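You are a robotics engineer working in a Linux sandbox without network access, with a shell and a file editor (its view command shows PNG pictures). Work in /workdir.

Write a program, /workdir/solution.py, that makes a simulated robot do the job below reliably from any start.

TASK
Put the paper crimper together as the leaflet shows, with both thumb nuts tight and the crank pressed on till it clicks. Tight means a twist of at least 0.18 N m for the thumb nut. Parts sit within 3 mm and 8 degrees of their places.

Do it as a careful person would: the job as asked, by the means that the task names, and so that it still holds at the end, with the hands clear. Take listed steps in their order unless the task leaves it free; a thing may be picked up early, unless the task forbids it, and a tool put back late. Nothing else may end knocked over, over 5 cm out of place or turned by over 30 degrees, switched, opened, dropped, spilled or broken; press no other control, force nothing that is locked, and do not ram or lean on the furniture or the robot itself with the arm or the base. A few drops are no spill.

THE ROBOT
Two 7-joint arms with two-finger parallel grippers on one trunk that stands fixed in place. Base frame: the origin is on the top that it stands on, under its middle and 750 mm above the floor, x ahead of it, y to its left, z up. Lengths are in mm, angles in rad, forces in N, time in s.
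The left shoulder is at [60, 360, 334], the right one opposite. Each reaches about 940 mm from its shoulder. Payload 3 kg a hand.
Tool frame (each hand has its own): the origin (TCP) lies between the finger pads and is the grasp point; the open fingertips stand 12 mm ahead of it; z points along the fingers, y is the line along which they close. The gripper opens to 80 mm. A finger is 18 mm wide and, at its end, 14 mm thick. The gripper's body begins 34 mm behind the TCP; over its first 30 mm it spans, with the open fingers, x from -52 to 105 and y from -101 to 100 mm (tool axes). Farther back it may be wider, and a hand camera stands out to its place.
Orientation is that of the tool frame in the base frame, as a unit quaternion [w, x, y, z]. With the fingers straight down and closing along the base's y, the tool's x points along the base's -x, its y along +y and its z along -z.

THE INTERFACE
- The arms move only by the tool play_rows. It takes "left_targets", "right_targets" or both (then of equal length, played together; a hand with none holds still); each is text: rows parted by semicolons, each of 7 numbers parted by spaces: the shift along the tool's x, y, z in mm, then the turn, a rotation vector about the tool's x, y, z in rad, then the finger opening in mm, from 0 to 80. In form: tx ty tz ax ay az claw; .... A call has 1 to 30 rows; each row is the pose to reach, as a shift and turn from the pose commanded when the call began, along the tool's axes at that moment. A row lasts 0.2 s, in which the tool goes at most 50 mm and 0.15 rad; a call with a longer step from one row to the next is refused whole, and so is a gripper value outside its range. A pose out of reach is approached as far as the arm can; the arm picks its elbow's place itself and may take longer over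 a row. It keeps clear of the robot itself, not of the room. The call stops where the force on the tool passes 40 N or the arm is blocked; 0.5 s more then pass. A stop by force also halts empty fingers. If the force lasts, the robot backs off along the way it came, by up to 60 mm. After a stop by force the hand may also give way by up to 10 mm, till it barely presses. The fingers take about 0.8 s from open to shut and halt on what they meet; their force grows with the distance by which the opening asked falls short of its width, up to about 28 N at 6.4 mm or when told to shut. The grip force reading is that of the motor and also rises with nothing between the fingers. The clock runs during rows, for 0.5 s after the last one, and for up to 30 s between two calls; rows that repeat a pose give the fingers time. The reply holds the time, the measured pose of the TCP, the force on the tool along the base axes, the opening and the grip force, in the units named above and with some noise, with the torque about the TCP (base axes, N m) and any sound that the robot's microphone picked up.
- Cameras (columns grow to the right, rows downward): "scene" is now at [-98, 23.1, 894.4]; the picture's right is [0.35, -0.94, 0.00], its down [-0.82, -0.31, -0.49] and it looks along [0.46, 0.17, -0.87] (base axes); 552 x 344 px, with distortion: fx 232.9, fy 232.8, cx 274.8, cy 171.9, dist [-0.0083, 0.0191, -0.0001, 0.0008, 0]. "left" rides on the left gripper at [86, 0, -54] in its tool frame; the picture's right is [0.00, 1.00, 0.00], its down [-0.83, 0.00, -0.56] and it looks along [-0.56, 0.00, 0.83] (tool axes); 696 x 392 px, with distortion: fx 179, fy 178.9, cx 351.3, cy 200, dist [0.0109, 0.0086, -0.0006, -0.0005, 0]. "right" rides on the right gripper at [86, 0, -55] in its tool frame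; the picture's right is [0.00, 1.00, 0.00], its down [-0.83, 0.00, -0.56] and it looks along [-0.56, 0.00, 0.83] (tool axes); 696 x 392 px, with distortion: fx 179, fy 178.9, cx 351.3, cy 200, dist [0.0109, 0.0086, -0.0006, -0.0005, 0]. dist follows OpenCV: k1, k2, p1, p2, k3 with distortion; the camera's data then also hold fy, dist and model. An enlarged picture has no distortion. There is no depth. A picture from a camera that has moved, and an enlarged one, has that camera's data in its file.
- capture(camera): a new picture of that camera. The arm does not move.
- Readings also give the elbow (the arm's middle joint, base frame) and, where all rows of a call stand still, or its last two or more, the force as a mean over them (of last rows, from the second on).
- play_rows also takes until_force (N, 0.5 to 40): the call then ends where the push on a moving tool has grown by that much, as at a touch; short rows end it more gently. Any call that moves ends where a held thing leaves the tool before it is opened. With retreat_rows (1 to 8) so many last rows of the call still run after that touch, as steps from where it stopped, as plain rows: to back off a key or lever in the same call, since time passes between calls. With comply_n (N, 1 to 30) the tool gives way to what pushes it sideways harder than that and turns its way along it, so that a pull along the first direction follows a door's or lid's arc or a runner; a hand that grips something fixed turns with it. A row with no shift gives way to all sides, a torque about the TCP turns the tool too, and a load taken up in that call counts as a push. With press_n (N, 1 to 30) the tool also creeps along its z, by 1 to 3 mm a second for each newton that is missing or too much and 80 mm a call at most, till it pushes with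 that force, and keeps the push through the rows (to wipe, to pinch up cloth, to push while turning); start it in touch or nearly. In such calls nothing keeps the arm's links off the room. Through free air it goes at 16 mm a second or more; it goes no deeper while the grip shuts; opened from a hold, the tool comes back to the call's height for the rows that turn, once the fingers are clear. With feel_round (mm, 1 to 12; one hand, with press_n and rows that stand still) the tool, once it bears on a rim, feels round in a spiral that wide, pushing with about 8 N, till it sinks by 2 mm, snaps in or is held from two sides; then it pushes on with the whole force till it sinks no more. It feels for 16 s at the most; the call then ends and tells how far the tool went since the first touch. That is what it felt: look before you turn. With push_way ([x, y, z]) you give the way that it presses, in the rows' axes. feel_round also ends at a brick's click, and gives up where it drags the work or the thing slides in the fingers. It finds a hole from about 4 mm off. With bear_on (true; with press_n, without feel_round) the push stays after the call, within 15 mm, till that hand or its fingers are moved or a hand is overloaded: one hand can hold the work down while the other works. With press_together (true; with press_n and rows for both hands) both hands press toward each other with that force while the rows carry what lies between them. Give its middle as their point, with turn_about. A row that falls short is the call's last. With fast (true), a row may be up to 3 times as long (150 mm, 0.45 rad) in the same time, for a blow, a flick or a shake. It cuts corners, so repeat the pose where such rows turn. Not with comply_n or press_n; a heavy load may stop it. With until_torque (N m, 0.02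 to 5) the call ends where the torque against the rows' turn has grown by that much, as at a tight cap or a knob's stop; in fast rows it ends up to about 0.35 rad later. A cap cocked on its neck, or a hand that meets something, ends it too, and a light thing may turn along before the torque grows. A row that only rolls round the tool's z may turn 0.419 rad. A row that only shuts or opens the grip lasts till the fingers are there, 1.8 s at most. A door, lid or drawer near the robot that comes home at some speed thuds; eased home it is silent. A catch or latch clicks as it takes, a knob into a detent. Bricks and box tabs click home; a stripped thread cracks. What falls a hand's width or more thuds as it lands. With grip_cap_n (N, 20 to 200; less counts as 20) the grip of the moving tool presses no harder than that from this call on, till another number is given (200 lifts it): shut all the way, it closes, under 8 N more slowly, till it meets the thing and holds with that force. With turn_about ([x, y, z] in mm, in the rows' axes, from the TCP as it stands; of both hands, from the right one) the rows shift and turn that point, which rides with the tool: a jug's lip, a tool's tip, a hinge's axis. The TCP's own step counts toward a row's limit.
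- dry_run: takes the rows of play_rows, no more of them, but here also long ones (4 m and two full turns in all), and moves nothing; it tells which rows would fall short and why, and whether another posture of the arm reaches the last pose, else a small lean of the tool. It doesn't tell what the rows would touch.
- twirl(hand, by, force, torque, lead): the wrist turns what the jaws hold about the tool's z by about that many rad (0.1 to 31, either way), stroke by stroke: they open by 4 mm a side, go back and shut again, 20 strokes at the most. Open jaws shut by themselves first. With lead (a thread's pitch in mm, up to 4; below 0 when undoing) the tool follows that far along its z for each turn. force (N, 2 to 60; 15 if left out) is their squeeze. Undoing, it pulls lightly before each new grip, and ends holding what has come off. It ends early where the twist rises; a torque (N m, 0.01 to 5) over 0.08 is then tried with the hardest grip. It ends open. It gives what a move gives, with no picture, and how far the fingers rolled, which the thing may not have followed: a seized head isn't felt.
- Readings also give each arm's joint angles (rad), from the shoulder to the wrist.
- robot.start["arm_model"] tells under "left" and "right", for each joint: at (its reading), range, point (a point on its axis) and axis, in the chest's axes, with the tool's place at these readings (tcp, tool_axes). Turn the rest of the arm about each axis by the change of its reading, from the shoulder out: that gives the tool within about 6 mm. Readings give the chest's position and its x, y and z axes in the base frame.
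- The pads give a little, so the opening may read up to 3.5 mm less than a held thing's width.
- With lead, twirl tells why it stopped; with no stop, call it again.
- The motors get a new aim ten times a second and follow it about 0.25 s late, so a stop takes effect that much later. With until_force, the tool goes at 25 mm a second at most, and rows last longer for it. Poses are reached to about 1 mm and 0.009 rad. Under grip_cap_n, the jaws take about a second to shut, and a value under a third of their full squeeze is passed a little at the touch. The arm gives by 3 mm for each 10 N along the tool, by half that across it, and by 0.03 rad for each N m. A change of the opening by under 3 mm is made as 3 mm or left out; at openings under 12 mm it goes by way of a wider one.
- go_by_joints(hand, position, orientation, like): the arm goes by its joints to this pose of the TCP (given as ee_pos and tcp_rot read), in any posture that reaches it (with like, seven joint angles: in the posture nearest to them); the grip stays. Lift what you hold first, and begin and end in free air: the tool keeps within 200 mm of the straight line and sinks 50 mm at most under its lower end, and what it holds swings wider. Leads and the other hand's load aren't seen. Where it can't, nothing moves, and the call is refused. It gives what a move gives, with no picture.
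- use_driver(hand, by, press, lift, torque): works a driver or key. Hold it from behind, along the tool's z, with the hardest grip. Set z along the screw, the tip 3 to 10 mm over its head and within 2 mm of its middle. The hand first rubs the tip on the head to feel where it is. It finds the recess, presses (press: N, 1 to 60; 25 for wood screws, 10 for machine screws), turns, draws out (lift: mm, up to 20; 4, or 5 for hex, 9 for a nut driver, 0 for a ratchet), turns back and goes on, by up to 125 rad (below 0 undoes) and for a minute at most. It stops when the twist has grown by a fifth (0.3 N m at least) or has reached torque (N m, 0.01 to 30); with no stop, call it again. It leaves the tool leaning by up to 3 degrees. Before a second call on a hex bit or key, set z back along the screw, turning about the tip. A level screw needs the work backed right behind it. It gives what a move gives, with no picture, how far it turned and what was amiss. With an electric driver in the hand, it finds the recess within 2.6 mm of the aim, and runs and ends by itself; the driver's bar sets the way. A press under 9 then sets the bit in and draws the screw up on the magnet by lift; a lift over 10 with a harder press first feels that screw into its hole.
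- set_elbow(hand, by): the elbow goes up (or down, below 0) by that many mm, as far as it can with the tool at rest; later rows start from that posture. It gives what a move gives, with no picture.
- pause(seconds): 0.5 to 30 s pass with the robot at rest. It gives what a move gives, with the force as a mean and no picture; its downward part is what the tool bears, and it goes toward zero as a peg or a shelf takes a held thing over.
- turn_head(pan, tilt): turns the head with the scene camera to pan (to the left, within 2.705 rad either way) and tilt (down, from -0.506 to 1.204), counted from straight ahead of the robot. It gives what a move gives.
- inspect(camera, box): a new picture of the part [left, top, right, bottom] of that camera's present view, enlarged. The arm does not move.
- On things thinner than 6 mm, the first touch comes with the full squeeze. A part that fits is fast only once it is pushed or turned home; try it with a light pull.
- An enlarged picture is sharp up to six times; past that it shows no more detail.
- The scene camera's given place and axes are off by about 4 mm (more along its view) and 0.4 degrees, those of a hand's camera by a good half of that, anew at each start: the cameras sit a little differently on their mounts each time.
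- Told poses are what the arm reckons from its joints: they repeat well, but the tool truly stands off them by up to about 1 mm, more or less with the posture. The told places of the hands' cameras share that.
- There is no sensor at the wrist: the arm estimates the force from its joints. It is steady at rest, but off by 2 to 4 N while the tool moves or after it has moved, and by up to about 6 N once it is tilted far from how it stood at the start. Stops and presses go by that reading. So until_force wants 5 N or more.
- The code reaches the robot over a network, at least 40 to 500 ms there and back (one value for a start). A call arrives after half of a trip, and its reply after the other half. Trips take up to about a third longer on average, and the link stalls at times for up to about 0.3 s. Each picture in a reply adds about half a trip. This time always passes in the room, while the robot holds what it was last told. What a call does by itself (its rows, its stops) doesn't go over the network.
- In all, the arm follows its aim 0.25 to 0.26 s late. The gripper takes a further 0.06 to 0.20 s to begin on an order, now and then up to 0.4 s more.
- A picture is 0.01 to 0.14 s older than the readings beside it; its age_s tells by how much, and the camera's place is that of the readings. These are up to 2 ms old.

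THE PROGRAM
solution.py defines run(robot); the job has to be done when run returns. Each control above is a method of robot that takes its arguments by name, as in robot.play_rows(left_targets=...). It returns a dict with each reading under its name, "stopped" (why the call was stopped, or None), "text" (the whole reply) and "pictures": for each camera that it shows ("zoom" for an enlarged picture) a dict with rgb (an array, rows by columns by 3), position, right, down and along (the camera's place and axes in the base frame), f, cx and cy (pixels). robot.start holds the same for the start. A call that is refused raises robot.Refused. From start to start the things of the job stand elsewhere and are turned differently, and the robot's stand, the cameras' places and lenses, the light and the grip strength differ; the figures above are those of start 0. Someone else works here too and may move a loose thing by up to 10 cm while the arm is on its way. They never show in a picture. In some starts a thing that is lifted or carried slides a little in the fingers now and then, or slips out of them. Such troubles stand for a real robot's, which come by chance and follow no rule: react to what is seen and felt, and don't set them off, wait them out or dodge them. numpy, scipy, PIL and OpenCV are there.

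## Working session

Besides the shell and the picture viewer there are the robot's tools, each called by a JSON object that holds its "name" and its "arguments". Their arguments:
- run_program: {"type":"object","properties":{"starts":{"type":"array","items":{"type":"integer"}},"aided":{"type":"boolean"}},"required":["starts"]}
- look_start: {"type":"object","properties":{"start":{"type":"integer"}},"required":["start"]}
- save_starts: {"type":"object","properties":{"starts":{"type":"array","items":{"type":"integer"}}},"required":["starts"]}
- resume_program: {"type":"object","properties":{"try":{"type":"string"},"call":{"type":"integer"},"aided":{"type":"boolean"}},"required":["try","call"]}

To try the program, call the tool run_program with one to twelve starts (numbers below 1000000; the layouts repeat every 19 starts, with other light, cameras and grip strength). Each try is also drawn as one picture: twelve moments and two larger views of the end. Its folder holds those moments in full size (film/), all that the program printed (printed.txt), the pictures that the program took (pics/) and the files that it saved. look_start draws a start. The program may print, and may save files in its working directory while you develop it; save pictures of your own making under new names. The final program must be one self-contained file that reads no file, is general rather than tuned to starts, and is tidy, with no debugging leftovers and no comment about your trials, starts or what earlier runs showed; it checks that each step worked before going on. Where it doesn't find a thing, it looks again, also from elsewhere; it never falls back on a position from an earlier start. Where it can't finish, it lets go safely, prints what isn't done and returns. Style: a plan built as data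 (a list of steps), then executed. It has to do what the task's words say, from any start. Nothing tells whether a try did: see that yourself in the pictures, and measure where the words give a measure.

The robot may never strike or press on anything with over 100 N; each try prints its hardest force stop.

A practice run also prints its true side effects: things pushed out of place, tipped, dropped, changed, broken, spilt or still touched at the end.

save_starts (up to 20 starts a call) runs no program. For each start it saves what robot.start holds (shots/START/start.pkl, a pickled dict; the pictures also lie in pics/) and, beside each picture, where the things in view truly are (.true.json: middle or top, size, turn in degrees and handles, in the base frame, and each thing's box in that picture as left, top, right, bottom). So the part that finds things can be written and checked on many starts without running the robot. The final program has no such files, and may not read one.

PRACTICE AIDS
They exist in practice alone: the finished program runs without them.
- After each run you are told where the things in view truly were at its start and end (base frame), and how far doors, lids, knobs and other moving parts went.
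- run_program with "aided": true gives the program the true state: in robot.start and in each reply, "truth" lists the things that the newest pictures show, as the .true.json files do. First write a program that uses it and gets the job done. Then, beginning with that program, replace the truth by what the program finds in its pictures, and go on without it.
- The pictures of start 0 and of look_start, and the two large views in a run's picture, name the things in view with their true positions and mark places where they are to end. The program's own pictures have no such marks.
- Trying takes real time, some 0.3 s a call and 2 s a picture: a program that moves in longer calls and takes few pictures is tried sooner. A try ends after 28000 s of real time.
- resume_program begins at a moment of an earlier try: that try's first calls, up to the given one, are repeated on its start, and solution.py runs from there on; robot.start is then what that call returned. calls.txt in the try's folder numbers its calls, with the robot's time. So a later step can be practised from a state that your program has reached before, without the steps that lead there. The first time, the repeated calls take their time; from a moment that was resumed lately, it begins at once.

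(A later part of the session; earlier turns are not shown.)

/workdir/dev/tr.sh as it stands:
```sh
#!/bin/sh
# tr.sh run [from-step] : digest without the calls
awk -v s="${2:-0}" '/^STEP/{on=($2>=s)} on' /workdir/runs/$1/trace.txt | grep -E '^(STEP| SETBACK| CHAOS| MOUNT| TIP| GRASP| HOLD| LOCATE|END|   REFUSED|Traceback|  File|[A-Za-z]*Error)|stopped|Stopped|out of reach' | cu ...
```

{"name": "run_program", "arguments": {"starts": [63,64,67,69,71,72,75,76,77,78,79,80], "aided": true}}

```text
start 63: the program ran to its end; ended at 646 s after 418 calls; force stops 0; side effects: none; picture: runs/047_start63/film.png
truly, at the start (base frame, mm): crimper base middle [264.0, 91.0, 38.0], turned -84.0 degrees; idler roller middle [237.0, 371.0, 30.0], turned -48.0 degrees; drive roller middle [239.0, 275.0, 38.0], turned -22.0 degrees; spacer sleeve middle [255.0, -30.0, 26.0], turned -95.0 degrees; spacer sleeve middle [315.0, -32.0, 26.0], turned -72.0 degrees; bridge plate middle [310.0, 295.0, 22.0], turned -90.0 degrees; thumb nut middle [274.0, -81.0, 13.0], turned -54.0 degrees; thumb nut middle [329.0, -165.0, 13.0], turned 23.0 degrees; crank middle [259.0, -168.0, 15.0], turned 42.0 degrees; glue nozzle middle [480.0, -345.0, 169.0], turned to 120.0 degrees (shut 0.0, open 120.0); glue bottle collar middle [480.0, -345.0, 150.0], turned -128.0 degrees; bud vase middle [690.0, 500.0, 70.0], turned -90.0 degrees; glue dish middle [560.0, 445.0, 18.0], turned -90.0 degrees; crimper leaflet middle [489.0, 166.0, 133.0], turned -90.0 degrees; flattened three-petal cone middle [600.0, -210.0, 12.0], its own corners [[592.0, -189.0, 1.0], [565.0, -238.0, 0.0], [651.0, -254.0, 5.0], [597.0, -188.0, 3.0]], 64% lying open; glue bottle middle [480.0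, -345.0, 78.0], turned -128.0 degrees
truly, at the end (base frame, mm): crimper base middle [264.0, 91.0, 38.0], turned -84.0 degrees; idler roller middle [262.0, 112.0, 41.0], turned -110.0 degrees; drive roller middle [58.0, 235.0, 24.0], turned -25.0 degrees; spacer sleeve middle [255.0, -30.0, 26.0], turned -95.0 degrees; spacer sleeve middle [315.0, -32.0, 26.0], turned -72.0 degrees; bridge plate middle [310.0, 295.0, 22.0], turned -90.0 degrees; thumb nut middle [274.0, -81.0, 13.0], turned -54.0 degrees; thumb nut middle [329.0, -165.0, 13.0], turned 23.0 degrees; crank middle [259.0, -168.0, 15.0], turned 42.0 degrees; art brush middle [-60.0, -590.0, 5.0], turned -90.0 degrees
truly, parts that move: glue nozzle turns from 0 (shut) to 120 (open) degrees: 120 at the start, 120 to 120 on the way, 120 at the end
idler roller on the white pin: the idler roller is no longer in the hand
idler roller on the white pin: the idler roller is no longer in the hand
drive roller on the pink pin: the drive roller is no longer in the hand
drive roller on the pink pin: the drive roller could not be approached
drive roller on the pink pin: the fingers met something on their way
drive roller on the pink pin: the drive roller is no longer in the hand
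drive roller on the pink pin: the drive roller is no longer in the hand
drive roller on the pink pin: the right arm finds no way
drive roller on the pink pin: the right arm finds no way
drive roller on the pink pin: the right arm finds no way
end at 645.3

start 64: the program ran to its end; ended at 344 s after 230 calls; force stops 0; side effects: none; picture: runs/047_start64/film.png
truly, at the start (base frame, mm): crimper base middle [304.0, 36.0, 38.0], turned -91.0 degrees; idler roller middle [241.0, 324.0, 30.0], turned -54.0 degrees; drive roller middle [300.0, 205.0, 38.0], turned -18.0 degrees; spacer sleeve middle [230.0, -248.0, 26.0], turned 65.0 degrees; spacer sleeve middle [239.0, -187.0, 26.0], turned 26.0 degrees; bridge plate middle [360.0, 245.0, 22.0], turned -90.0 degrees; thumb nut middle [385.0, -124.0, 13.0], turned 171.0 degrees; thumb nut middle [277.0, -131.0, 13.0], turned 4.0 degrees; crank middle [383.0, -235.0, 14.0], turned -46.0 degrees; crimper leaflet middle [542.0, 88.0, 133.0], turned -94.0 degrees; glue nozzle middle [530.0, -395.0, 169.0], turned to 120.0 degrees (shut 0.0, open 120.0); glue bottle collar middle [530.0, -395.0, 150.0], turned -128.0 degrees; glue dish middle [610.0, 395.0, 18.0], turned -90.0 degrees; glue bottle middle [530.0, -395.0, 78.0], turned -128.0 degrees; bud vase middle [740.0, 450.0, 70.0], turned -90.0 degrees; fittings board middle [301.0, -171.0, 12.0], turned -84.0 degrees
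truly, at the end (base frame, mm): crimper base middle [304.0, 36.0, 38.0], turned -91.0 degrees; idler roller middle [304.0, 57.0, 41.0], turned -64.0 degrees; drive roller middle [304.0, 15.0, 49.0], turned 24.0 degrees; spacer sleeve middle [230.0, -248.0, 26.0], turned 65.0 degrees; spacer sleeve middle [239.0, -187.0, 26.0], turned 26.0 degrees; bridge plate middle [360.0, 245.0, 22.0], turned -90.0 degrees; thumb nut middle [385.0, -124.0, 13.0], turned 171.0 degrees; thumb nut middle [277.0, -131.0, 13.0], turned 4.0 degrees; crank middle [383.0, -235.0, 14.0], turned -46.0 degrees; fittings board middle [301.0, -171.0, 12.0], turned -84.0 degrees; crimper leaflet middle [542.0, 88.0, 133.0], turned -94.0 degrees; roller board middle [315.0, 245.0, 11.0], turned -90.0 degrees; paper calyx middle [288.0, 451.0, 17.0], its own corners [[267.0, 472.0, 0.0], [262.0, 437.0, 0.0], [294.0, 422.0, 0.0], [302.0, 478.0, 0.0]], 100% lying open
truly, parts that move: glue nozzle turns from 0 (shut) to 120 (open) degrees: 120 at the start, 120 to 120 on the way, 120 at the end; sixty second key slides from 0 (shut) to 2 (open) mm: -0 at the start, -0 to -0 on the way, -0 at the end; thirty second key slides from 0 (shut) to 2 (open) mm: -0 at the start, -0 to -0 on the way, -0 at the end
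idler roller on the white pin: the idler roller is no longer in the hand
idler roller on the white pin: the idler roller is no longer in the hand
drive roller on the pink pin: the drive roller is no longer in the hand
drive roller on the pink pin: the drive roller is no longer in the hand
end at 343.3

start 67: the program ran to its end; ended at 630 s after 406 calls; force stops 0; side effects: none; picture: runs/047_start67/film.png
truly, at the start (base frame, mm): crimper base middle [269.0, 99.0, 38.0], turned -88.0 degrees; idler roller middle [230.0, 324.0, 30.0], turned -44.0 degrees; drive roller middle [172.0, 248.0, 38.0], turned -171.0 degrees; spacer sleeve middle [264.0, -81.0, 26.0], turned 134.0 degrees; spacer sleeve middle [363.0, -149.0, 26.0], turned -129.0 degrees; bridge plate middle [307.0, 317.0, 22.0], turned -87.0 degrees; thumb nut middle [262.0, -180.0, 13.0], turned -73.0 degrees; thumb nut middle [168.0, -195.0, 13.0], turned 57.0 degrees; crank middle [255.0, -132.0, 15.0], turned 12.0 degrees; glue nozzle middle [480.0, -345.0, 169.0], turned to 120.0 degrees (shut 0.0, open 120.0); glue bottle collar middle [480.0, -345.0, 150.0], turned -128.0 degrees; narrow three-petal cone middle [600.0, -310.0, 27.0], its own corners [[574.0, -282.0, 2.0], [588.0, -348.0, 2.0], [625.0, -338.0, 2.0], [630.0, -283.0, 1.0]], 67% lying open; glue bottle middle [480.0, -345.0, 78.0], turned -128.0 degrees; flattened three-petal cone middle [600.0, -210.0, 12.0], its own corners [[592.0, -189.0, 1.0], [565.0, -238.0, 0.0], [651.0, -254.0, 5.0], [597.0, -189.0, 3.0]], 64% lying open; wide three-petal cone middle [600.0, -410.0, 18.0], its own corners [[564.0, -376.0, 16.0], [572.0, -450.0, 9.0], [591.0, -450.0, 30.0], [625.0, -404.0, 3.0]], 52% lying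 open; narrow two-petal cone middle [710.0, -310.0, 7.0], its own corners [[684.0, -315.0, 15.0], [684.0, -317.0, 9.0], [709.0, -336.0, 11.0], [723.0, -296.0, 4.0]], 100% lying open
truly, at the end (base frame, mm): crimper base middle [268.0, 98.0, 38.0], turned -88.0 degrees; idler roller middle [268.0, 119.0, 41.0], turned -88.0 degrees; drive roller middle [269.0, 77.0, 49.0], turned 157.0 degrees; spacer sleeve middle [264.0, -81.0, 26.0], turned 134.0 degrees; spacer sleeve middle [363.0, -149.0, 26.0], turned -129.0 degrees; bridge plate middle [307.0, 317.0, 22.0], turned -87.0 degrees; thumb nut middle [262.0, -180.0, 13.0], turned -73.0 degrees; thumb nut middle [168.0, -195.0, 13.0], turned 57.0 degrees; crank middle [255.0, -132.0, 15.0], turned 12.0 degrees; fittings board middle [265.0, -115.0, 12.0], turned -90.0 degrees; crimper leaflet middle [493.0, 98.0, 133.0], turned -92.0 degrees; roller board middle [262.0, 315.0, 11.0], turned -87.0 degrees
truly, parts that move: glue nozzle turns from 0 (shut) to 120 (open) degrees: 120 at the start, 120 to 120 on the way, 120 at the end
idler roller on the white pin: the idler roller is no longer in the hand
idler roller on the white pin: the idler roller is no longer in the hand
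drive roller on the pink pin: the drive roller is no longer in the hand
drive roller on the pink pin: the drive roller is no longer in the hand
drive roller on the pink pin: the drive roller does not go on
end at 630.3

start 69: the program ran to its end; ended at 575 s after 321 calls; force stops 0; side effects: none; picture: runs/047_start69/film.png
truly, at the start (base frame, mm): crimper base middle [315.0, 40.0, 38.0], turned -90.0 degrees; idler roller middle [224.0, 298.0, 30.0], turned 171.0 degrees; drive roller middle [248.0, 166.0, 38.0], turned -104.0 degrees; spacer sleeve middle [241.0, -81.0, 26.0], turned 136.0 degrees; spacer sleeve middle [360.0, -208.0, 26.0], turned -93.0 degrees; bridge plate middle [360.0, 245.0, 22.0], turned -90.0 degrees; thumb nut middle [209.0, -155.0, 11.0], turned 98.0 degrees; thumb nut middle [362.0, -83.0, 13.0], turned -116.0 degrees; crank middle [361.0, -247.0, 14.0], turned 169.0 degrees; glue nozzle middle [530.0, -395.0, 169.0], turned to 120.0 degrees (shut 0.0, open 120.0); glue bottle collar middle [530.0, -395.0, 150.0], turned -128.0 degrees; crimper leaflet middle [548.0, 75.0, 133.0], turned -85.0 degrees; glue bottle middle [530.0, -395.0, 78.0], turned -128.0 degrees; glue dish middle [610.0, 395.0, 18.0], turned -90.0 degrees; narrow three-petal cone middle [650.0, -360.0, 27.0], its own corners [[624.0, -332.0, 2.0], [638.0, -398.0, 2.0], [675.0, -388.0, 2.0], [680.0, -333.0, 1.0]], 67% lying open; roller board middle [315.0, 245.0, 11.0], turned -90.0 degrees
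truly, at the end (base frame, mm): crimper base middle [315.0, 36.0, 38.0], turned -90.0 degrees; idler roller middle [315.0, 58.0, 41.0], turned 116.0 degrees; drive roller middle [315.0, 16.0, 49.0], turned -24.0 degrees; spacer sleeve middle [241.0, -81.0, 26.0], turned 136.0 degrees; spacer sleeve middle [360.0, -208.0, 26.0], turned -93.0 degrees; bridge plate middle [360.0, 245.0, 22.0], turned -90.0 degrees; thumb nut middle [209.0, -155.0, 11.0], turned 98.0 degrees; crank middle [361.0, -247.0, 14.0], turned 169.0 degrees; fittings board middle [315.0, -165.0, 12.0], turned -90.0 degrees; crimper leaflet middle [548.0, 75.0, 133.0], turned -85.0 degrees; roller board middle [315.0, 245.0, 11.0], turned -90.0 degrees; flattened three-petal cone middle [650.0, -260.0, 12.0], its own corners [[642.0, -239.0, 1.0], [615.0, -288.0, 0.0], [701.0, -304.0, 5.0], [647.0, -238.0, 3.0]], 64% lying open; glue bottle middle [530.0, -395.0, 78.0], turned -128.0 degrees
truly, parts that move: glue nozzle turns from 0 (shut) to 120 (open) degrees: 120 at the start, 120 to 120 on the way, 120 at the end; sixty second key slides from 0 (shut) to 2 (open) mm: -0 at the start, -0 to -0 on the way, -0 at the end; thirty second key slides from 0 (shut) to 2 (open) mm: -0 at the start, -0 to -0 on the way, -0 at the end
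idler roller on the white pin: the idler roller is no longer in the hand
idler roller on the white pin: the idler roller is no longer in the hand
drive roller on the pink pin: the drive roller is no longer in the hand
drive roller on the pink pin: the drive roller is not where it was seen
drive roller on the pink pin: the drive roller is not where it was seen
drive roller on the pink pin: the drive roller is no longer in the hand
end at 574.6

start 71: the program ran to its end; ended at 341 s after 233 calls; force stops 0; side effects: none; picture: runs/047_start71/film.png
truly, at the start (base frame, mm): crimper base middle [301.0, 42.0, 38.0], turned -90.0 degrees; idler roller middle [243.0, 325.0, 30.0], turned -147.0 degrees; drive roller middle [237.0, 172.0, 38.0], turned 73.0 degrees; spacer sleeve middle [325.0, -280.0, 8.0], turned -1.0 degrees; spacer sleeve middle [402.0, -122.0, 26.0], turned -1.0 degrees; bridge plate middle [360.0, 245.0, 22.0], turned -90.0 degrees; thumb nut middle [224.0, -133.0, 13.0], turned -105.0 degrees; thumb nut middle [380.0, -211.0, 13.0], turned -57.0 degrees; crank middle [258.0, -241.0, 15.0], turned 175.0 degrees; glue nozzle middle [530.0, -395.0, 169.0], turned to 120.0 degrees (shut 0.0, open 120.0); glue bottle collar middle [530.0, -395.0, 150.0], turned -128.0 degrees; crimper leaflet middle [548.0, 40.0, 133.0], turned -89.0 degrees; glue bottle middle [530.0, -395.0, 78.0], turned -128.0 degrees; glue dish middle [610.0, 395.0, 18.0], turned -90.0 degrees; roller board middle [315.0, 245.0, 11.0], turned -90.0 degrees; narrow three-petal cone middle [650.0, -360.0, 27.0], its own corners [[624.0, -332.0, 2.0], [638.0, -398.0, 2.0], [675.0, -388.0, 2.0], [680.0, -333.0, 1.0]], 67% lying open
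truly, at the end (base frame, mm): crimper base middle [301.0, 42.0, 38.0], turned -90.0 degrees; idler roller middle [301.0, 63.0, 41.0], turned 142.0 degrees; drive roller middle [301.0, 21.0, 49.0], turned 78.0 degrees; spacer sleeve middle [325.0, -280.0, 8.0], turned -1.0 degrees; spacer sleeve middle [402.0, -122.0, 26.0], turned -1.0 degrees; bridge plate middle [360.0, 245.0, 22.0], turned -90.0 degrees; thumb nut middle [224.0, -133.0, 13.0], turned -105.0 degrees; thumb nut middle [380.0, -211.0, 13.0], turned -57.0 degrees; crank middle [258.0, -241.0, 15.0], turned 175.0 degrees; fittings board middle [315.0, -165.0, 12.0], turned -90.0 degrees; crimper leaflet middle [548.0, 40.0, 133.0], turned -89.0 degrees; roller board middle [315.0, 245.0, 11.0], turned -90.0 degrees; paper calyx middle [288.0, 451.0, 17.0], its own corners [[267.0, 472.0, 0.0], [262.0, 437.0, 0.0], [294.0, 422.0, 0.0], [302.0, 478.0, 0.0]], 100% lying open
truly, parts that move: glue nozzle turns from 0 (shut) to 120 (open) degrees: 120 at the start, 120 to 120 on the way, 120 at the end; sixty second key slides from 0 (shut) to 2 (open) mm: -0 at the start, -0 to -0 on the way, -0 at the end; thirty second key slides from 0 (shut) to 2 (open) mm: -0 at the start, -0 to -0 on the way, -0 at the end
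idler roller on the white pin: the idler roller is no longer in the hand
idler roller on the white pin: the idler roller is no longer in the hand
drive roller on the pink pin: the drive roller is no longer in the hand
drive roller on the pink pin: the drive roller is no longer in the hand
end at 340.7

start 72: the program ran to its end; ended at 350 s after 239 calls; force stops 0; side effects: none; picture: runs/047_start72/film.png
truly, at the start (base frame, mm): crimper base middle [302.0, 38.0, 38.0], turned -88.0 degrees; idler roller middle [256.0, 345.0, 28.0], turned 21.0 degrees; drive roller middle [219.0, 219.0, 38.0], turned -135.0 degrees; spacer sleeve middle [222.0, -245.0, 26.0], turned -170.0 degrees; spacer sleeve middle [195.0, -141.0, 8.0], turned -85.0 degrees; bridge plate middle [360.0, 245.0, 22.0], turned -90.0 degrees; thumb nut middle [413.0, -222.0, 13.0], turned 44.0 degrees; thumb nut middle [339.0, -170.0, 13.0], turned -4.0 degrees; crank middle [318.0, -247.0, 13.0], turned 87.0 degrees; glue nozzle middle [530.0, -395.0, 169.0], turned to 120.0 degrees (shut 0.0, open 120.0); glue bottle collar middle [530.0, -395.0, 150.0], turned -128.0 degrees; glue bottle middle [530.0, -395.0, 78.0], turned -128.0 degrees; crimper leaflet middle [540.0, 125.0, 133.0], turned -92.0 degrees; narrow three-petal cone middle [650.0, -360.0, 27.0], its own corners [[624.0, -332.0, 2.0], [638.0, -398.0, 2.0], [675.0, -388.0, 2.0], [680.0, -333.0, 1.0]], 67% lying open; wide three-petal cone middle [650.0, -460.0, 18.0], its own corners [[614.0, -426.0, 16.0], [622.0, -500.0, 9.0], [641.0, -500.0, 30.0], [675.0, -454.0, 3.0]], 52% lying open; bird house ornament middle [559.0, -657.0, 138.0], turned -144.0 degrees
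truly, at the end (base frame, mm): crimper base middle [302.0, 37.0, 38.0], turned -88.0 degrees; idler roller middle [302.0, 58.0, 41.0], turned -36.0 degrees; drive roller middle [303.0, 16.0, 49.0], turned -178.0 degrees; spacer sleeve middle [222.0, -245.0, 26.0], turned -170.0 degrees; spacer sleeve middle [195.0, -141.0, 8.0], turned -85.0 degrees; bridge plate middle [360.0, 245.0, 22.0], turned -90.0 degrees; thumb nut middle [413.0, -222.0, 13.0], turned 44.0 degrees; thumb nut middle [339.0, -170.0, 13.0], turned -4.0 degrees; crank middle [318.0, -247.0, 13.0], turned 87.0 degrees; fittings board middle [315.0, -165.0, 12.0], turned -90.0 degrees; roller board middle [315.0, 245.0, 11.0], turned -90.0 degrees; crimper leaflet middle [540.0, 125.0, 133.0], turned -92.0 degrees; paper calyx middle [289.0, 451.0, 17.0], its own corners [[267.0, 472.0, 0.0], [262.0, 437.0, 0.0], [294.0, 422.0, 0.0], [302.0, 478.0, 0.0]], 100% lying open
truly, parts that move: glue nozzle turns from 0 (shut) to 120 (open) degrees: 120 at the start, 120 to 120 on the way, 120 at the end; sixty second key slides from 0 (shut) to 2 (open) mm: -0 at the start, -0 to -0 on the way, -0 at the end; thirty second key slides from 0 (shut) to 2 (open) mm: -0 at the start, -0 to -0 on the way, -0 at the end
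idler roller on the white pin: the idler roller is no longer in the hand
idler roller on the white pin: the idler roller is no longer in the hand
drive roller on the pink pin: the drive roller is no longer in the hand
drive roller on the pink pin: the drive roller is no longer in the hand
end at 349.9

start 75: the program ran to its end; ended at 331 s after 237 calls; force stops 0; side effects: none; picture: runs/047_start75/film.png
truly, at the start (base frame, mm): crimper base middle [312.0, 0.0, 38.0], turned -87.0 degrees; idler roller middle [288.0, 265.0, 30.0], turned -112.0 degrees; drive roller middle [212.0, 167.0, 38.0], turned -67.0 degrees; spacer sleeve middle [423.0, -270.0, 20.0], turned -161.0 degrees; spacer sleeve middle [391.0, -314.0, 8.0], turned 17.0 degrees; bridge plate middle [353.0, 219.0, 22.0], turned -88.0 degrees; thumb nut middle [265.0, -161.0, 13.0], turned 28.0 degrees; thumb nut middle [339.0, -248.0, 13.0], turned 44.0 degrees; crank middle [262.0, -315.0, 12.0], turned 66.0 degrees; glue nozzle middle [530.0, -445.0, 169.0], turned to 120.0 degrees (shut 0.0, open 120.0); glue bottle collar middle [530.0, -445.0, 150.0], turned -128.0 degrees; crimper leaflet middle [541.0, 13.0, 133.0], turned -90.0 degrees; glue bottle middle [530.0, -445.0, 78.0], turned -128.0 degrees; bird house ornament middle [559.0, -707.0, 138.0], turned -144.0 degrees; oval sign middle [550.0, -695.0, 91.0], turned -144.0 degrees; thirty second key middle [257.0, -659.0, 99.0], slid to -0.0 (shut 0.0, open 2.0)
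truly, at the end (base frame, mm): crimper base middle [312.0, 0.0, 38.0], turned -87.0 degrees; idler roller middle [311.0, 22.0, 41.0], turned -88.0 degrees; drive roller middle [313.0, -21.0, 49.0], turned 157.0 degrees; spacer sleeve middle [423.0, -270.0, 20.0], turned -161.0 degrees; spacer sleeve middle [391.0, -314.0, 8.0], turned 17.0 degrees; bridge plate middle [353.0, 219.0, 22.0], turned -88.0 degrees; thumb nut middle [265.0, -161.0, 13.0], turned 28.0 degrees; thumb nut middle [339.0, -248.0, 13.0], turned 44.0 degrees; crank middle [262.0, -315.0, 12.0], turned 66.0 degrees; fittings board middle [295.0, -215.0, 12.0], turned -83.0 degrees; crimper leaflet middle [541.0, 13.0, 133.0], turned -90.0 degrees; roller board middle [308.0, 218.0, 11.0], turned -88.0 degrees; paper calyx middle [288.0, 401.0, 17.0], its own corners [[267.0, 422.0, 0.0], [262.0, 387.0, 0.0], [294.0, 372.0, 0.0], [302.0, 428.0, 0.0]], 100% lying open
truly, parts that move: glue nozzle turns from 0 (shut) to 120 (open) degrees: 120 at the start, 120 to 120 on the way, 120 at the end; thirty second key slides from 0 (shut) to 2 (open) mm: -0 at the start, -0 to -0 on the way, -0 at the end; sixty second key slides from 0 (shut) to 2 (open) mm: -0 at the start, -0 to -0 on the way, -0 at the end
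idler roller on the white pin: the idler roller is no longer in the hand
idler roller on the white pin: the idler roller is no longer in the hand
drive roller on the pink pin: the drive roller is no longer in the hand
drive roller on the pink pin: the drive roller is no longer in the hand
end at 330.5

start 76: the program ran to its end; ended at 331 s after 246 calls; force stops 0; side effects: none; picture: runs/047_start76/film.png
truly, at the start (base frame, mm): crimper base middle [254.0, 84.0, 38.0], turned -89.0 degrees; drive roller middle [179.0, 261.0, 38.0], turned -5.0 degrees; spacer sleeve middle [224.0, -71.0, 26.0], turned -101.0 degrees; spacer sleeve middle [212.0, -29.0, 26.0], turned 135.0 degrees; bridge plate middle [310.0, 295.0, 22.0], turned -90.0 degrees; thumb nut middle [281.0, -192.0, 13.0], turned 120.0 degrees; thumb nut middle [332.0, -41.0, 13.0], turned 94.0 degrees; crank middle [275.0, -92.0, 15.0], turned -111.0 degrees; orange middle [647.0, -526.0, 106.0], turned -41.0 degrees; glue nozzle middle [480.0, -345.0, 169.0], turned to 120.0 degrees (shut 0.0, open 120.0); glue bottle collar middle [480.0, -345.0, 150.0], turned -128.0 degrees; one-petal cone middle [710.0, -370.0, 6.0], its own corners [[694.0, -359.0, 13.0], [692.0, -381.0, 11.0], [726.0, -372.0, 2.0], [727.0, -369.0, 2.0]], 84% lying open; narrow two-petal cone middle [710.0, -310.0, 7.0], its own corners [[684.0, -315.0, 15.0], [684.0, -317.0, 9.0], [709.0, -336.0, 11.0], [723.0, -296.0, 4.0]], 100% lying open; orange middle [674.0, -591.0, 164.0], turned -90.0 degrees; narrow three-petal cone middle [600.0, -310.0, 27.0], its own corners [[574.0, -282.0, 2.0], [588.0, -348.0, 2.0], [625.0, -338.0, 2.0], [630.0, -283.0, 1.0]], 67% lying open; wide three-petal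 cone middle [600.0, -410.0, 18.0], its own corners [[564.0, -376.0, 16.0], [572.0, -450.0, 9.0], [591.0, -449.0, 30.0], [625.0, -404.0, 3.0]], 52% lying open
truly, at the end (base frame, mm): crimper base middle [254.0, 84.0, 38.0], turned -89.0 degrees; idler roller middle [254.0, 105.0, 41.0], turned -90.0 degrees; drive roller middle [254.0, 63.0, 49.0], turned -51.0 degrees; spacer sleeve middle [224.0, -71.0, 26.0], turned -101.0 degrees; spacer sleeve middle [212.0, -29.0, 26.0], turned 135.0 degrees; bridge plate middle [310.0, 295.0, 22.0], turned -90.0 degrees; thumb nut middle [281.0, -192.0, 13.0], turned 120.0 degrees; crank middle [275.0, -92.0, 15.0], turned -111.0 degrees; fittings board middle [265.0, -115.0, 12.0], turned -90.0 degrees; crimper leaflet middle [494.0, 100.0, 133.0], turned -90.0 degrees; roller board middle [265.0, 295.0, 11.0], turned -90.0 degrees
truly, parts that move: glue nozzle turns from 0 (shut) to 120 (open) degrees: 120 at the start, 120 to 120 on the way, 120 at the end
idler roller on the white pin: the idler roller is no longer in the hand
idler roller on the white pin: the idler roller is no longer in the hand
drive roller on the pink pin: the drive roller is no longer in the hand
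drive roller on the pink pin: the drive roller is no longer in the hand
end at 330.6

start 77: the program ran to its end; ended at 527 s after 283 calls; force stops 0; side effects: none; picture: runs/047_start77/film.png
truly, at the start (base frame, mm): crimper base middle [311.0, 44.0, 38.0], turned -84.0 degrees; idler roller middle [265.0, 329.0, 30.0], turned 91.0 degrees; drive roller middle [269.0, 218.0, 38.0], turned -41.0 degrees; spacer sleeve middle [368.0, -73.0, 26.0], turned -91.0 degrees; spacer sleeve middle [330.0, -198.0, 26.0], turned 19.0 degrees; bridge plate middle [360.0, 245.0, 22.0], turned -90.0 degrees; thumb nut middle [248.0, -183.0, 13.0], turned 157.0 degrees; thumb nut middle [350.0, -256.0, 8.0], turned -166.0 degrees; crank middle [282.0, -247.0, 13.0], turned -113.0 degrees; glue nozzle middle [530.0, -395.0, 169.0], turned to 120.0 degrees (shut 0.0, open 120.0); glue bottle collar middle [530.0, -395.0, 150.0], turned -128.0 degrees; glue bottle middle [530.0, -395.0, 78.0], turned -128.0 degrees; crimper leaflet middle [546.0, 21.0, 133.0], turned -96.0 degrees; glue dish middle [610.0, 395.0, 18.0], turned -90.0 degrees; narrow three-petal cone middle [650.0, -360.0, 27.0], its own corners [[624.0, -332.0, 2.0], [638.0, -398.0, 2.0], [675.0, -388.0, 2.0], [680.0, -333.0, 1.0]], 67% lying open; bud vase middle [740.0, 450.0, 70.0], turned -90.0 degrees
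truly, at the end (base frame, mm): crimper base middle [311.0, 44.0, 38.0], turned -84.0 degrees; idler roller middle [309.0, 65.0, 41.0], turned -58.0 degrees; drive roller middle [314.0, 23.0, 49.0], turned 5.0 degrees; spacer sleeve middle [368.0, -73.0, 26.0], turned -91.0 degrees; spacer sleeve middle [330.0, -198.0, 26.0], turned 19.0 degrees; bridge plate middle [360.0, 245.0, 22.0], turned -90.0 degrees; thumb nut middle [248.0, -183.0, 13.0], turned 157.0 degrees; thumb nut middle [350.0, -256.0, 8.0], turned -166.0 degrees; crank middle [282.0, -247.0, 13.0], turned -113.0 degrees; fittings board middle [302.0, -159.0, 12.0], turned -89.0 degrees; crimper leaflet middle [546.0, 21.0, 133.0], turned -96.0 degrees; roller board middle [315.0, 245.0, 11.0], turned -90.0 degrees; paper calyx middle [289.0, 451.0, 17.0], its own corners [[267.0, 472.0, 0.0], [262.0, 437.0, 0.0], [294.0, 422.0, 0.0], [302.0, 478.0, 0.0]], 100% lying open
truly, parts that move: glue nozzle turns from 0 (shut) to 120 (open) degrees: 120 at the start, 120 to 120 on the way, 120 at the end; sixty second key slides from 0 (shut) to 2 (open) mm: -0 at the start, -0 to -0 on the way, -0 at the end; thirty second key slides from 0 (shut) to 2 (open) mm: -0 at the start, -0 to -0 on the way, -0 at the end
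idler roller on the white pin: the idler roller is no longer in the hand
idler roller on the white pin: the idler roller is no longer in the hand
drive roller on the pink pin: the drive roller is no longer in the hand
drive roller on the pink pin: the drive roller is no longer in the hand
end at 526.2

start 78: the program ran to its end; ended at 564 s after 290 calls; force stops 0; side effects: none; picture: runs/047_start78/film.png
truly, at the start (base frame, mm): crimper base middle [315.0, 40.0, 38.0], turned -90.0 degrees; idler roller middle [220.0, 238.0, 30.0], turned -16.0 degrees; drive roller middle [210.0, 153.0, 36.0], turned -115.0 degrees; spacer sleeve middle [405.0, -205.0, 26.0], turned 18.0 degrees; spacer sleeve middle [224.0, -276.0, 8.0], turned 179.0 degrees; bridge plate middle [360.0, 245.0, 22.0], turned -90.0 degrees; thumb nut middle [206.0, -137.0, 8.0], turned 139.0 degrees; thumb nut middle [262.0, -181.0, 13.0], turned -47.0 degrees; crank middle [285.0, -77.0, 12.0], turned -32.0 degrees; glue nozzle middle [530.0, -395.0, 169.0], turned to 120.0 degrees (shut 0.0, open 120.0); glue bottle collar middle [530.0, -395.0, 150.0], turned -128.0 degrees; crimper leaflet middle [544.0, 30.0, 133.0], turned -93.0 degrees; glue bottle middle [530.0, -395.0, 78.0], turned -128.0 degrees; narrow three-petal cone middle [650.0, -360.0, 27.0], its own corners [[624.0, -332.0, 2.0], [638.0, -398.0, 2.0], [675.0, -388.0, 2.0], [680.0, -333.0, 1.0]], 67% lying open; wide three-petal cone middle [650.0, -460.0, 18.0], its own corners [[614.0, -426.0, 16.0], [622.0, -500.0, 9.0], [641.0, -500.0, 30.0], [675.0, -454.0, 3.0]], 52% lying open; flattened three-petal cone middle [650.0, -260.0, 12.0], its own corners [[642.0, -239.0, 1.0], [615.0, -288.0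, 0.0], [701.0, -304.0, 5.0], [647.0, -239.0, 3.0]], 64% lying open
truly, at the end (base frame, mm): crimper base middle [315.0, 40.0, 38.0], turned -90.0 degrees; idler roller middle [315.0, 61.0, 41.0], turned 89.0 degrees; drive roller middle [315.0, 19.0, 49.0], turned -180.0 degrees; spacer sleeve middle [405.0, -205.0, 26.0], turned 18.0 degrees; spacer sleeve middle [224.0, -276.0, 8.0], turned 179.0 degrees; bridge plate middle [360.0, 245.0, 22.0], turned -90.0 degrees; thumb nut middle [206.0, -137.0, 8.0], turned 139.0 degrees; thumb nut middle [262.0, -181.0, 13.0], turned -47.0 degrees; crank middle [285.0, -77.0, 12.0], turned -32.0 degrees; fittings board middle [315.0, -165.0, 12.0], turned -90.0 degrees; crimper leaflet middle [544.0, 30.0, 133.0], turned -93.0 degrees; roller board middle [315.0, 245.0, 11.0], turned -90.0 degrees
truly, parts that move: glue nozzle turns from 0 (shut) to 120 (open) degrees: 120 at the start, 120 to 120 on the way, 120 at the end; sixty second key slides from 0 (shut) to 2 (open) mm: -0 at the start, -0 to -0 on the way, -0 at the end; thirty second key slides from 0 (shut) to 2 (open) mm: -0 at the start, -0 to -0 on the way, -0 at the end
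idler roller on the white pin: the idler roller is no longer in the hand
idler roller on the white pin: the idler roller is no longer in the hand
idler roller on the white pin: the idler roller is not where it was seen
drive roller on the pink pin: the drive roller is no longer in the hand
drive roller on the pink pin: the drive roller is no longer in the hand
drive roller on the pink pin: the drive roller is not where it was seen
end at 563.2

start 79: the program ran to its end; ended at 480 s after 267 calls; force stops 0; side effects: none; picture: runs/047_start79/film.png
truly, at the start (base frame, mm): crimper base middle [345.0, 36.0, 38.0], turned -78.0 degrees; idler roller middle [263.0, 320.0, 30.0], turned -156.0 degrees; drive roller middle [220.0, 226.0, 38.0], turned 73.0 degrees; spacer sleeve middle [221.0, -230.0, 26.0], turned -132.0 degrees; spacer sleeve middle [352.0, -78.0, 26.0], turned 5.0 degrees; bridge plate middle [360.0, 245.0, 22.0], turned -90.0 degrees; thumb nut middle [402.0, -222.0, 13.0], turned 50.0 degrees; thumb nut middle [236.0, -99.0, 13.0], turned 10.0 degrees; crank middle [364.0, -132.0, 15.0], turned 94.0 degrees; glue nozzle middle [530.0, -395.0, 169.0], turned to 120.0 degrees (shut 0.0, open 120.0); glue bottle collar middle [530.0, -395.0, 150.0], turned -128.0 degrees; crimper leaflet middle [542.0, 74.0, 133.0], turned -87.0 degrees; glue bottle middle [530.0, -395.0, 78.0], turned -128.0 degrees; flattened three-petal cone middle [650.0, -260.0, 12.0], its own corners [[642.0, -239.0, 1.0], [615.0, -288.0, 0.0], [701.0, -304.0, 5.0], [647.0, -239.0, 3.0]], 64% lying open; narrow three-petal cone middle [650.0, -360.0, 27.0], its own corners [[624.0, -332.0, 2.0], [638.0, -398.0, 2.0], [675.0, -388.0, 2.0],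 [680.0, -333.0, 1.0]], 67% lying open; wide two-petal cone middle [760.0, -280.0, 11.0], its own corners [[730.0, -273.0, 23.0], [750.0, -307.0, 1.0], [761.0, -314.0, 15.0], [778.0, -265.0, 4.0]], 48% lying open
truly, at the end (base frame, mm): crimper base middle [345.0, 36.0, 38.0], turned -78.0 degrees; idler roller middle [340.0, 57.0, 41.0], turned -105.0 degrees; drive roller middle [349.0, 16.0, 49.0], turned 115.0 degrees; spacer sleeve middle [221.0, -230.0, 26.0], turned -132.0 degrees; spacer sleeve middle [352.0, -78.0, 26.0], turned 5.0 degrees; bridge plate middle [360.0, 245.0, 22.0], turned -90.0 degrees; thumb nut middle [402.0, -222.0, 13.0], turned 50.0 degrees; thumb nut middle [236.0, -99.0, 13.0], turned 10.0 degrees; crank middle [364.0, -132.0, 15.0], turned 94.0 degrees; crimper leaflet middle [542.0, 74.0, 133.0], turned -87.0 degrees; fittings board middle [315.0, -165.0, 12.0], turned -90.0 degrees; roller board middle [315.0, 245.0, 11.0], turned -90.0 degrees; flattened three-petal cone middle [650.0, -260.0, 12.0], its own corners [[642.0, -239.0, 1.0], [615.0, -288.0, 0.0], [701.0, -304.0, 5.0], [647.0, -239.0, 3.0]], 64% lying open; glue bottle collar middle [530.0, -395.0, 150.0], turned -128.0 degrees; glue nozzle middle [530.0, -395.0, 169.0], turned to 120.0 degrees (shut 0.0, open 120.0); glue bottle middle [530.0, -395.0, 78.0], turned -128.0 degrees
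truly, parts that move: glue nozzle turns from 0 (shut) to 120 (open) degrees: 120 at the start, 120 to 120 on the way, 120 at the end
idler roller on the white pin: the idler roller is no longer in the hand
idler roller on the white pin: the idler roller is no longer in the hand
drive roller on the pink pin: the drive roller is no longer in the hand
drive roller on the pink pin: the drive roller is no longer in the hand
end at 479.5

start 80: the program ran to its end; ended at 662 s after 376 calls; force stops 0; side effects: none; picture: runs/047_start80/film.png
truly, at the start (base frame, mm): crimper base middle [304.0, 32.0, 38.0], turned -92.0 degrees; idler roller middle [230.0, 265.0, 30.0], turned 146.0 degrees; drive roller middle [251.0, 166.0, 38.0], turned -84.0 degrees; spacer sleeve middle [336.0, -244.0, 26.0], turned 3.0 degrees; spacer sleeve middle [355.0, -99.0, 26.0], turned -11.0 degrees; bridge plate middle [360.0, 245.0, 22.0], turned -90.0 degrees; thumb nut middle [216.0, -157.0, 13.0], turned 156.0 degrees; thumb nut middle [276.0, -250.0, 13.0], turned -19.0 degrees; crank middle [406.0, -223.0, 12.0], turned 45.0 degrees; glue nozzle middle [530.0, -395.0, 169.0], turned to 120.0 degrees (shut 0.0, open 120.0); glue bottle collar middle [530.0, -395.0, 150.0], turned -128.0 degrees; crimper leaflet middle [539.0, 44.0, 133.0], turned -93.0 degrees; glue bottle middle [530.0, -395.0, 78.0], turned -128.0 degrees; fittings board middle [302.0, -169.0, 12.0], turned -95.0 degrees; flattened three-petal cone middle [650.0, -260.0, 12.0], its own corners [[642.0, -239.0, 1.0], [615.0, -288.0, 0.0], [701.0, -304.0, 5.0], [647.0, -238.0, 3.0]], 64% lying open; narrow three-petal cone middle [650.0, -360.0, 27.0], its own corners [[624.0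, -332.0, 2.0], [638.0, -398.0, 2.0], [675.0, -388.0, 2.0], [680.0, -333.0, 1.0]], 67% lying open
truly, at the end (base frame, mm): crimper base middle [304.0, 32.0, 38.0], turned -92.0 degrees; idler roller middle [305.0, 53.0, 41.0], turned 115.0 degrees; drive roller middle [304.0, 11.0, 49.0], turned -79.0 degrees; spacer sleeve middle [336.0, -244.0, 26.0], turned 3.0 degrees; spacer sleeve middle [355.0, -99.0, 26.0], turned -11.0 degrees; bridge plate middle [360.0, 245.0, 22.0], turned -90.0 degrees; thumb nut middle [216.0, -157.0, 13.0], turned 156.0 degrees; thumb nut middle [276.0, -250.0, 13.0], turned -19.0 degrees; crank middle [406.0, -223.0, 12.0], turned 45.0 degrees; fittings board middle [302.0, -169.0, 12.0], turned -95.0 degrees; crimper leaflet middle [539.0, 44.0, 133.0], turned -93.0 degrees; roller board middle [315.0, 245.0, 11.0], turned -90.0 degrees
truly, parts that move: glue nozzle turns from 0 (shut) to 120 (open) degrees: 120 at the start, 120 to 120 on the way, 120 at the end; sixty second key slides from 0 (shut) to 2 (open) mm: -0 at the start, -0 to -0 on the way, -0 at the end; thirty second key slides from 0 (shut) to 2 (open) mm: -0 at the start, -0 to -0 on the way, -0 at the end
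idler roller on the white pin: the idler roller is no longer in the hand
idler roller on the white pin: the idler roller is no longer in the hand
idler roller on the white pin: the idler roller is no longer in the hand
drive roller on the pink pin: the drive roller is no longer in the hand
drive roller on the pink pin: the drive roller is no longer in the hand
drive roller on the pink pin: the right arm was stopped on its way
drive roller on the pink pin: the drive roller is no longer in the hand
drive roller on the pink pin: the drive roller does not sit in the fingers as it should
end at 661.7
```

```bash
cd /workdir && sh dev/tr.sh 047_start63 4 215 | grep -v "_base True" | head -60
```

```text
STEP 4 drive roller on the pink pin call 145 t 207.5
 GRASP drive roller ('right', 'grip', [0], 'w', 46, 'cant', 0, 'cost 0.1', 'direct', True, '[238.72 274.34  39.97]', '[ 0. -0. -1.]') 0.2s
 LOCATE o019_drive_roller True [239.07 275.01   6.1 ] lean 0.0 yaw 3.8 moved [0.35 0.67 0.13] sup 0.77 mid [239.1 275.   37.7] TRUE [239.0, 275.0, 38.0] yaw -22.0 tilt 0  0.1s
 LOCATE o020_bridge True [310.43 294.43  18.69] lean 0.0 yaw 89.9 moved [-0.36 -0.29  0.34] sup 0.68 mid [310.4 294.4  22.7] TRUE [310.0, 295.0, 22.0] yaw -90.0 tilt 0  0.1s
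 GRASP drive roller ('right', 'grip', [0], 'w', 46, 'cant', 0, 'cost 0.1', 'direct', True, '[239.07 275.01  40.1 ]', '[-0. -0. -1.]') 0.2s
 CHAOS slip drive roller [234.09 276.28 107.04] lean 3.7 yaw 81.1
 SETBACK the drive roller is no longer in the hand
 GRASP drive roller None 0.0s
 LOCATE o022_drive_roller True [165.24 296.62  32.  ] lean 105.9 yaw -20.1 moved [23.54  4.15 -8.36] sup 0.73 mid [146.1 273.   23.3] TRUE [147.0, 273.0, 24.0] yaw 149.0 tilt 106  11.6s
 GRASP drive roller ('right', 'grip', [27], 'w', 36, 'cant', 0, 'cost 9.2', 'direct', False, '[157.77 274.35  43.55]', '[-0.18  0.46 -0.87]') 0.2s
 GRASP drive roller ('right', 'grip', [27], 'w', 36, 'cant', 0, 'cost 14.1', 'direct', False, '[157.77 274.35  43.55]', '[-0.18  0.46 -0.87]') 0.2s
 GRASP drive roller ('right', 'grip', [27], 'w', 36, 'cant', 0, 'cost 19.1', 'direct', False, '[157.77 274.35  43.55]', '[-0.18  0.46 -0.87]') 0.2s
 GRASP drive roller ('right', 'grip', [27], 'w', 36, 'cant', 0, 'cost 24.1', 'direct', False, '[157.77 274.35  43.55]', '[-0.18  0.46 -0.87]') 0.2s
 GRASP drive roller ('right', 'grip', [27], 'w', 36, 'cant', 0, 'cost 29.1', 'direct', False, '[157.77 274.35  43.55]', '[-0.18  0.46 -0.87]') 0.2s
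 GRASP drive roller ('right', 'grip', [27], 'w', 36, 'cant', 0, 'cost 34.1', 'direct', False, '[157.77 274.35  43.55]', '[-0.18  0.46 -0.87]') 0.2s
 GRASP drive roller ('right', 'grip', [27], 'w', 36, 'cant', 0, 'cost 39.1', 'direct', False, '[157.77 274.35  43.55]', '[-0.18  0.46 -0.87]') 0.2s
 SETBACK the drive roller could not be approached
 GRASP drive roller None 0.0s
 LOCATE o024_drive_roller True [165.57 295.94  32.12] lean 105.1 yaw -20.5 moved [ 4.13 22.98 -7.78] sup 0.81 mid [146.5 272.1  23.9] TRUE [147.0, 272.0, 24.0] yaw 149.0 tilt 105  11.8s
 GRASP drive roller ('right', 'grip', [27], 'w', 36, 'cant', 0, 'cost 43.9', 'direct', False, '[158.39 273.72  43.95]', '[-0.19  0.45 -0.87]') 0.2s
 SETBACK the fingers met something on their way
 GRASP drive roller None 0.0s
 LOCATE o026_drive_roller True [165.09 296.14  31.71] lean 104.7 yaw -21.2 moved [21.73  5.22 -8.54] sup 0.76 mid [145.9 272.3  23.7] TRUE [146.0, 272.0, 24.0] yaw 148.0 tilt 105  10.2s
 GRASP drive roller ('right', 'grip', [28], 'w', 36, 'cant', 0, 'cost 44.8', 'direct', False, '[163.85 270.92  38.61]', '[-0.2   0.46 -0.87]') 0.2s
 GRASP drive roller ('right', 'grip', [25], 'w', 48, 'cant', 0, 'cost 8.7', 'direct', False, '[176.49   8.13  31.12]', '[-0.34 -0.04 -0.94]') 0.5s
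 GRASP drive roller ('right', 'grip', [28], 'w', 36, 'cant', 0, 'cost 9.2', 'direct', False, '[258.67 271.68  45.24]', '[-0.47  0.18 -0.87]') 0.3s
 GRASP drive roller ('right', 'grip', [29], 'w', 36, 'cant', 0, 'cost 8.0', 'direct', False, '[250.21 266.5   52.15]', '[-0.05  0.35 -0.93]') 0.9s
 GRASP drive roller ('right', 'grip', [29], 'w', 36, 'cant', 0, 'cost 8.0', 'direct', False, '[238.5  265.21  52.15]', '[-0.35 -0.05 -0.93]') 0.5s
 GRASP drive roller ('left', 'grip', [29], 'w', 36, 'cant', 0, 'cost 8.3', 'direct', False, '[175.21  13.93  46.15]', '[-0.05  0.35 -0.93]') 0.5s
 GRASP drive roller ('right', 'grip', [29], 'w', 36, 'cant', 0, 'cost 10.4', 'direct', False, '[164.79  75.22  46.15]', '[ 0.05 -0.35 -0.93]') 0.5s
 GRASP drive roller ('right', 'grip', [29], 'w', 36, 'cant', 0, 'cost 8.0', 'direct', False, '[250.23 267.13  52.82]', '[-0.05  0.35 -0.93]') 0.8s
 LOCATE o027_drive_roller True [270.94 278.34  28.49] lean 89.7 yaw -50.3 moved [  6.72  -6.09 -10.55] sup 0.56 mid [246.6 258.2  28.7] TRUE [247.0, 258.0, 29.0] yaw 130.0 tilt 90  9.9s
 LOCATE o028_bridge True [311.21 295.32  17.68] lean 4.1 yaw 89.9 moved [ 0.26 -2.38 -0.17] sup 0.59 mid [310.9 295.3  21.7] TRUE [310.0, 295.0, 22.0] yaw -90.0 tilt 0  0.4s
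 GRASP drive roller ('right', 'grip', [29], 'w', 36, 'cant', 0, 'cost 8.0', 'direct', False, '[257.11 266.98  47.58]', '[-0.17  0.19 -0.97]') 0.5s
 GRASP drive roller ('right', 'grip', [24], 'w', 48, 'cant', 0, 'cost 8.3', 'direct', False, '[173.55  10.41  30.13]', '[-0.   -0.01 -1.  ]') 0.4s
 GRASP drive roller ('right', 'grip', [24], 'w', 48, 'cant', 0, 'cost 8.3', 'direct', False, '[248.55 262.98  36.13]', '[-0.   -0.01 -1.  ]') 0.6s
 GRASP drive roller ('right', 'grip', [27], 'w', 36, 'cant', 0, 'cost 8.5', 'direct', False, '[246.18 273.65  49.09]', '[ 0.   -0.01 -1.  ]') 0.5s
 GRASP drive roller ('right', 'grip', [27], 'w', 36, 'cant', 0, 'cost 8.6', 'direct', False, '[253.82 249.51  49.09]', '[-0.01  0.   -1.  ]') 0.6s
 GRASP drive roller ('right', 'grip', [27], 'w', 36, 'cant', 0, 'cost 8.5', 'direct', False, '[183.65  80.53  43.09]', '[-0.01 -0.   -1.  ]') 0.4s
 GRASP drive roller ('right', 'grip', [24], 'w', 48, 'cant', 0, 'cost 8.5', 'direct', False, '[165.39  82.12  30.13]', '[ 0.01  0.   -1.  ]') 0.4s
 GRASP drive roller ('right', 'grip', [17], 'w', 46, 'cant', -10, 'cost 6.1', 'direct', True, '[249.57 255.69  33.63]', '[-0.47  0.64 -0.61]') 1.2s
 GRASP drive roller ('right', 'grip', [24], 'w', 48, 'cant', 0, 'cost 8.3', 'direct', False, '[166.45  78.74  30.13]', '[ 0.    0.01 -1.  ]') 0.5s
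   286 t437 go_b like=[1.16, 0.66, 0.13, 1.56, 0.06, 1.15, -2.59] positio=[236.14, 270.53, 148.4] -> r [234.8, 271.5, 147.5] F [1.4, -0.8, -0.2] Tz -0.08 w 0.0 ['heard: thud', 'stopped (right hand): the held thing l
 SETBACK the drive roller is no longer in the hand
 GRASP drive roller ('right', 'grip', [17], 'w', 46, 'cant', -10, 'cost 7.1', 'direct', True, '[249.43 258.87  33.09]', '[-0.42  0.69 -0.59]') 0.8s
 LOCATE o030_drive_roller True [226.5  287.92  28.87] lean 89.4 yaw 30.9 moved [-0.99 -1.88 -1.44] sup 0.66 mid [243.8 261.4  29.2] TRUE [244.0, 261.0, 30.0] yaw -147.0 tilt 90  0.6s
 LOCATE o031_bridge True [310.45 296.22  17.15] lean 0.0 yaw 89.9 moved [-0.47 -1.49 -0.69] sup 0.62 mid [310.5 296.2  21.1] TRUE [310.0, 295.0, 22.0] yaw -90.0 tilt 0  0.5s
 GRASP drive roller ('right', 'grip', [27], 'w', 36, 'cant', 0, 'cost 8.7', 'direct', False, '[242.65 277.17  46.45]', '[-0.33 -0.23 -0.92]') 0.3s
 GRASP drive roller ('right', 'grip', [17], 'w', 46, 'cant', -10, 'cost 6.8', 'direct', True, '[248.96 255.16  33.98]', '[-0.38  0.7  -0.61]') 0.9s
 GRASP drive roller ('right', 'grip', [29], 'w', 36, 'cant', 0, 'cost 8.9', 'direct', False, '[247.22 273.63  49.3 ]', '[-0.22  0.04 -0.97]') 0.5s
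 GRASP drive roller ('right', 'grip', [24], 'w', 48, 'cant', 0, 'cost 8.3', 'direct', False, '[248.79 262.72  36.4 ]', '[ 0.01 -0.03 -1.  ]') 0.6s
 GRASP drive roller ('right', 'grip', [20], 'w', 48, 'cant', 0, 'cost 8.1', 'direct', False, '[168.35   7.6   29.63]', '[-0.47  0.13 -0.87]') 0.5s
 GRASP drive roller ('right', 'grip', [20], 'w', 48, 'cant', 0, 'cost 8.1', 'direct', False, '[168.35  81.88  29.63]', '[-0.47  0.13 -0.87]') 0.5s
 GRASP drive roller ('right', 'grip', [24], 'w', 48, 'cant', 0, 'cost 8.3', 'direct', False, '[173.79  84.43  30.4 ]', '[ 0.01 -0.03 -1.  ]') 0.5s
 GRASP drive roller ('right', 'grip', [24], 'w', 48, 'cant', 0, 'cost 8.4', 'direct', False, '[166.21  79.    30.4 ]', '[-0.01  0.03 -1.  ]') 0.5s
 GRASP drive roller ('right', 'grip', [28], 'w', 36, 'cant', 0, 'cost 9.2', 'direct', False, '[249.52 279.51  41.59]', '[-0.34 -0.23 -0.91]') 0.3s
 LOCATE o032_drive_roller True [226.61 286.1   29.1 ] lean 89.6 yaw -147.1 moved [-1.04 -0.48  0.03] sup 0.69 mid [243.8 259.6  29.3] TRUE [244.0, 260.0, 30.0] yaw -147.0 tilt 90  0.1s
 LOCATE o033_bridge True [310.87 295.4   17.59] lean 0.0 yaw 89.9 moved [ 0.42 -0.82  0.45] sup 0.60 mid [310.9 295.4  21.6] TRUE [310.0, 295.0, 22.0] yaw -90.0 tilt 0  0.1s
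 GRASP drive roller ('right', 'grip', [28], 'w', 36, 'cant', 0, 'cost 9.2', 'direct', False, '[247.76 278.49  42.51]', '[-0.29 -0.2  -0.94]') 0.3s
 GRASP drive roller ('right', 'grip', [15], 'w', 46, 'cant', 0, 'cost 5.3', 'direct', True, '[248.76 255.01  34.12]', '[-0.5   0.64 -0.59]') 0.7s
```

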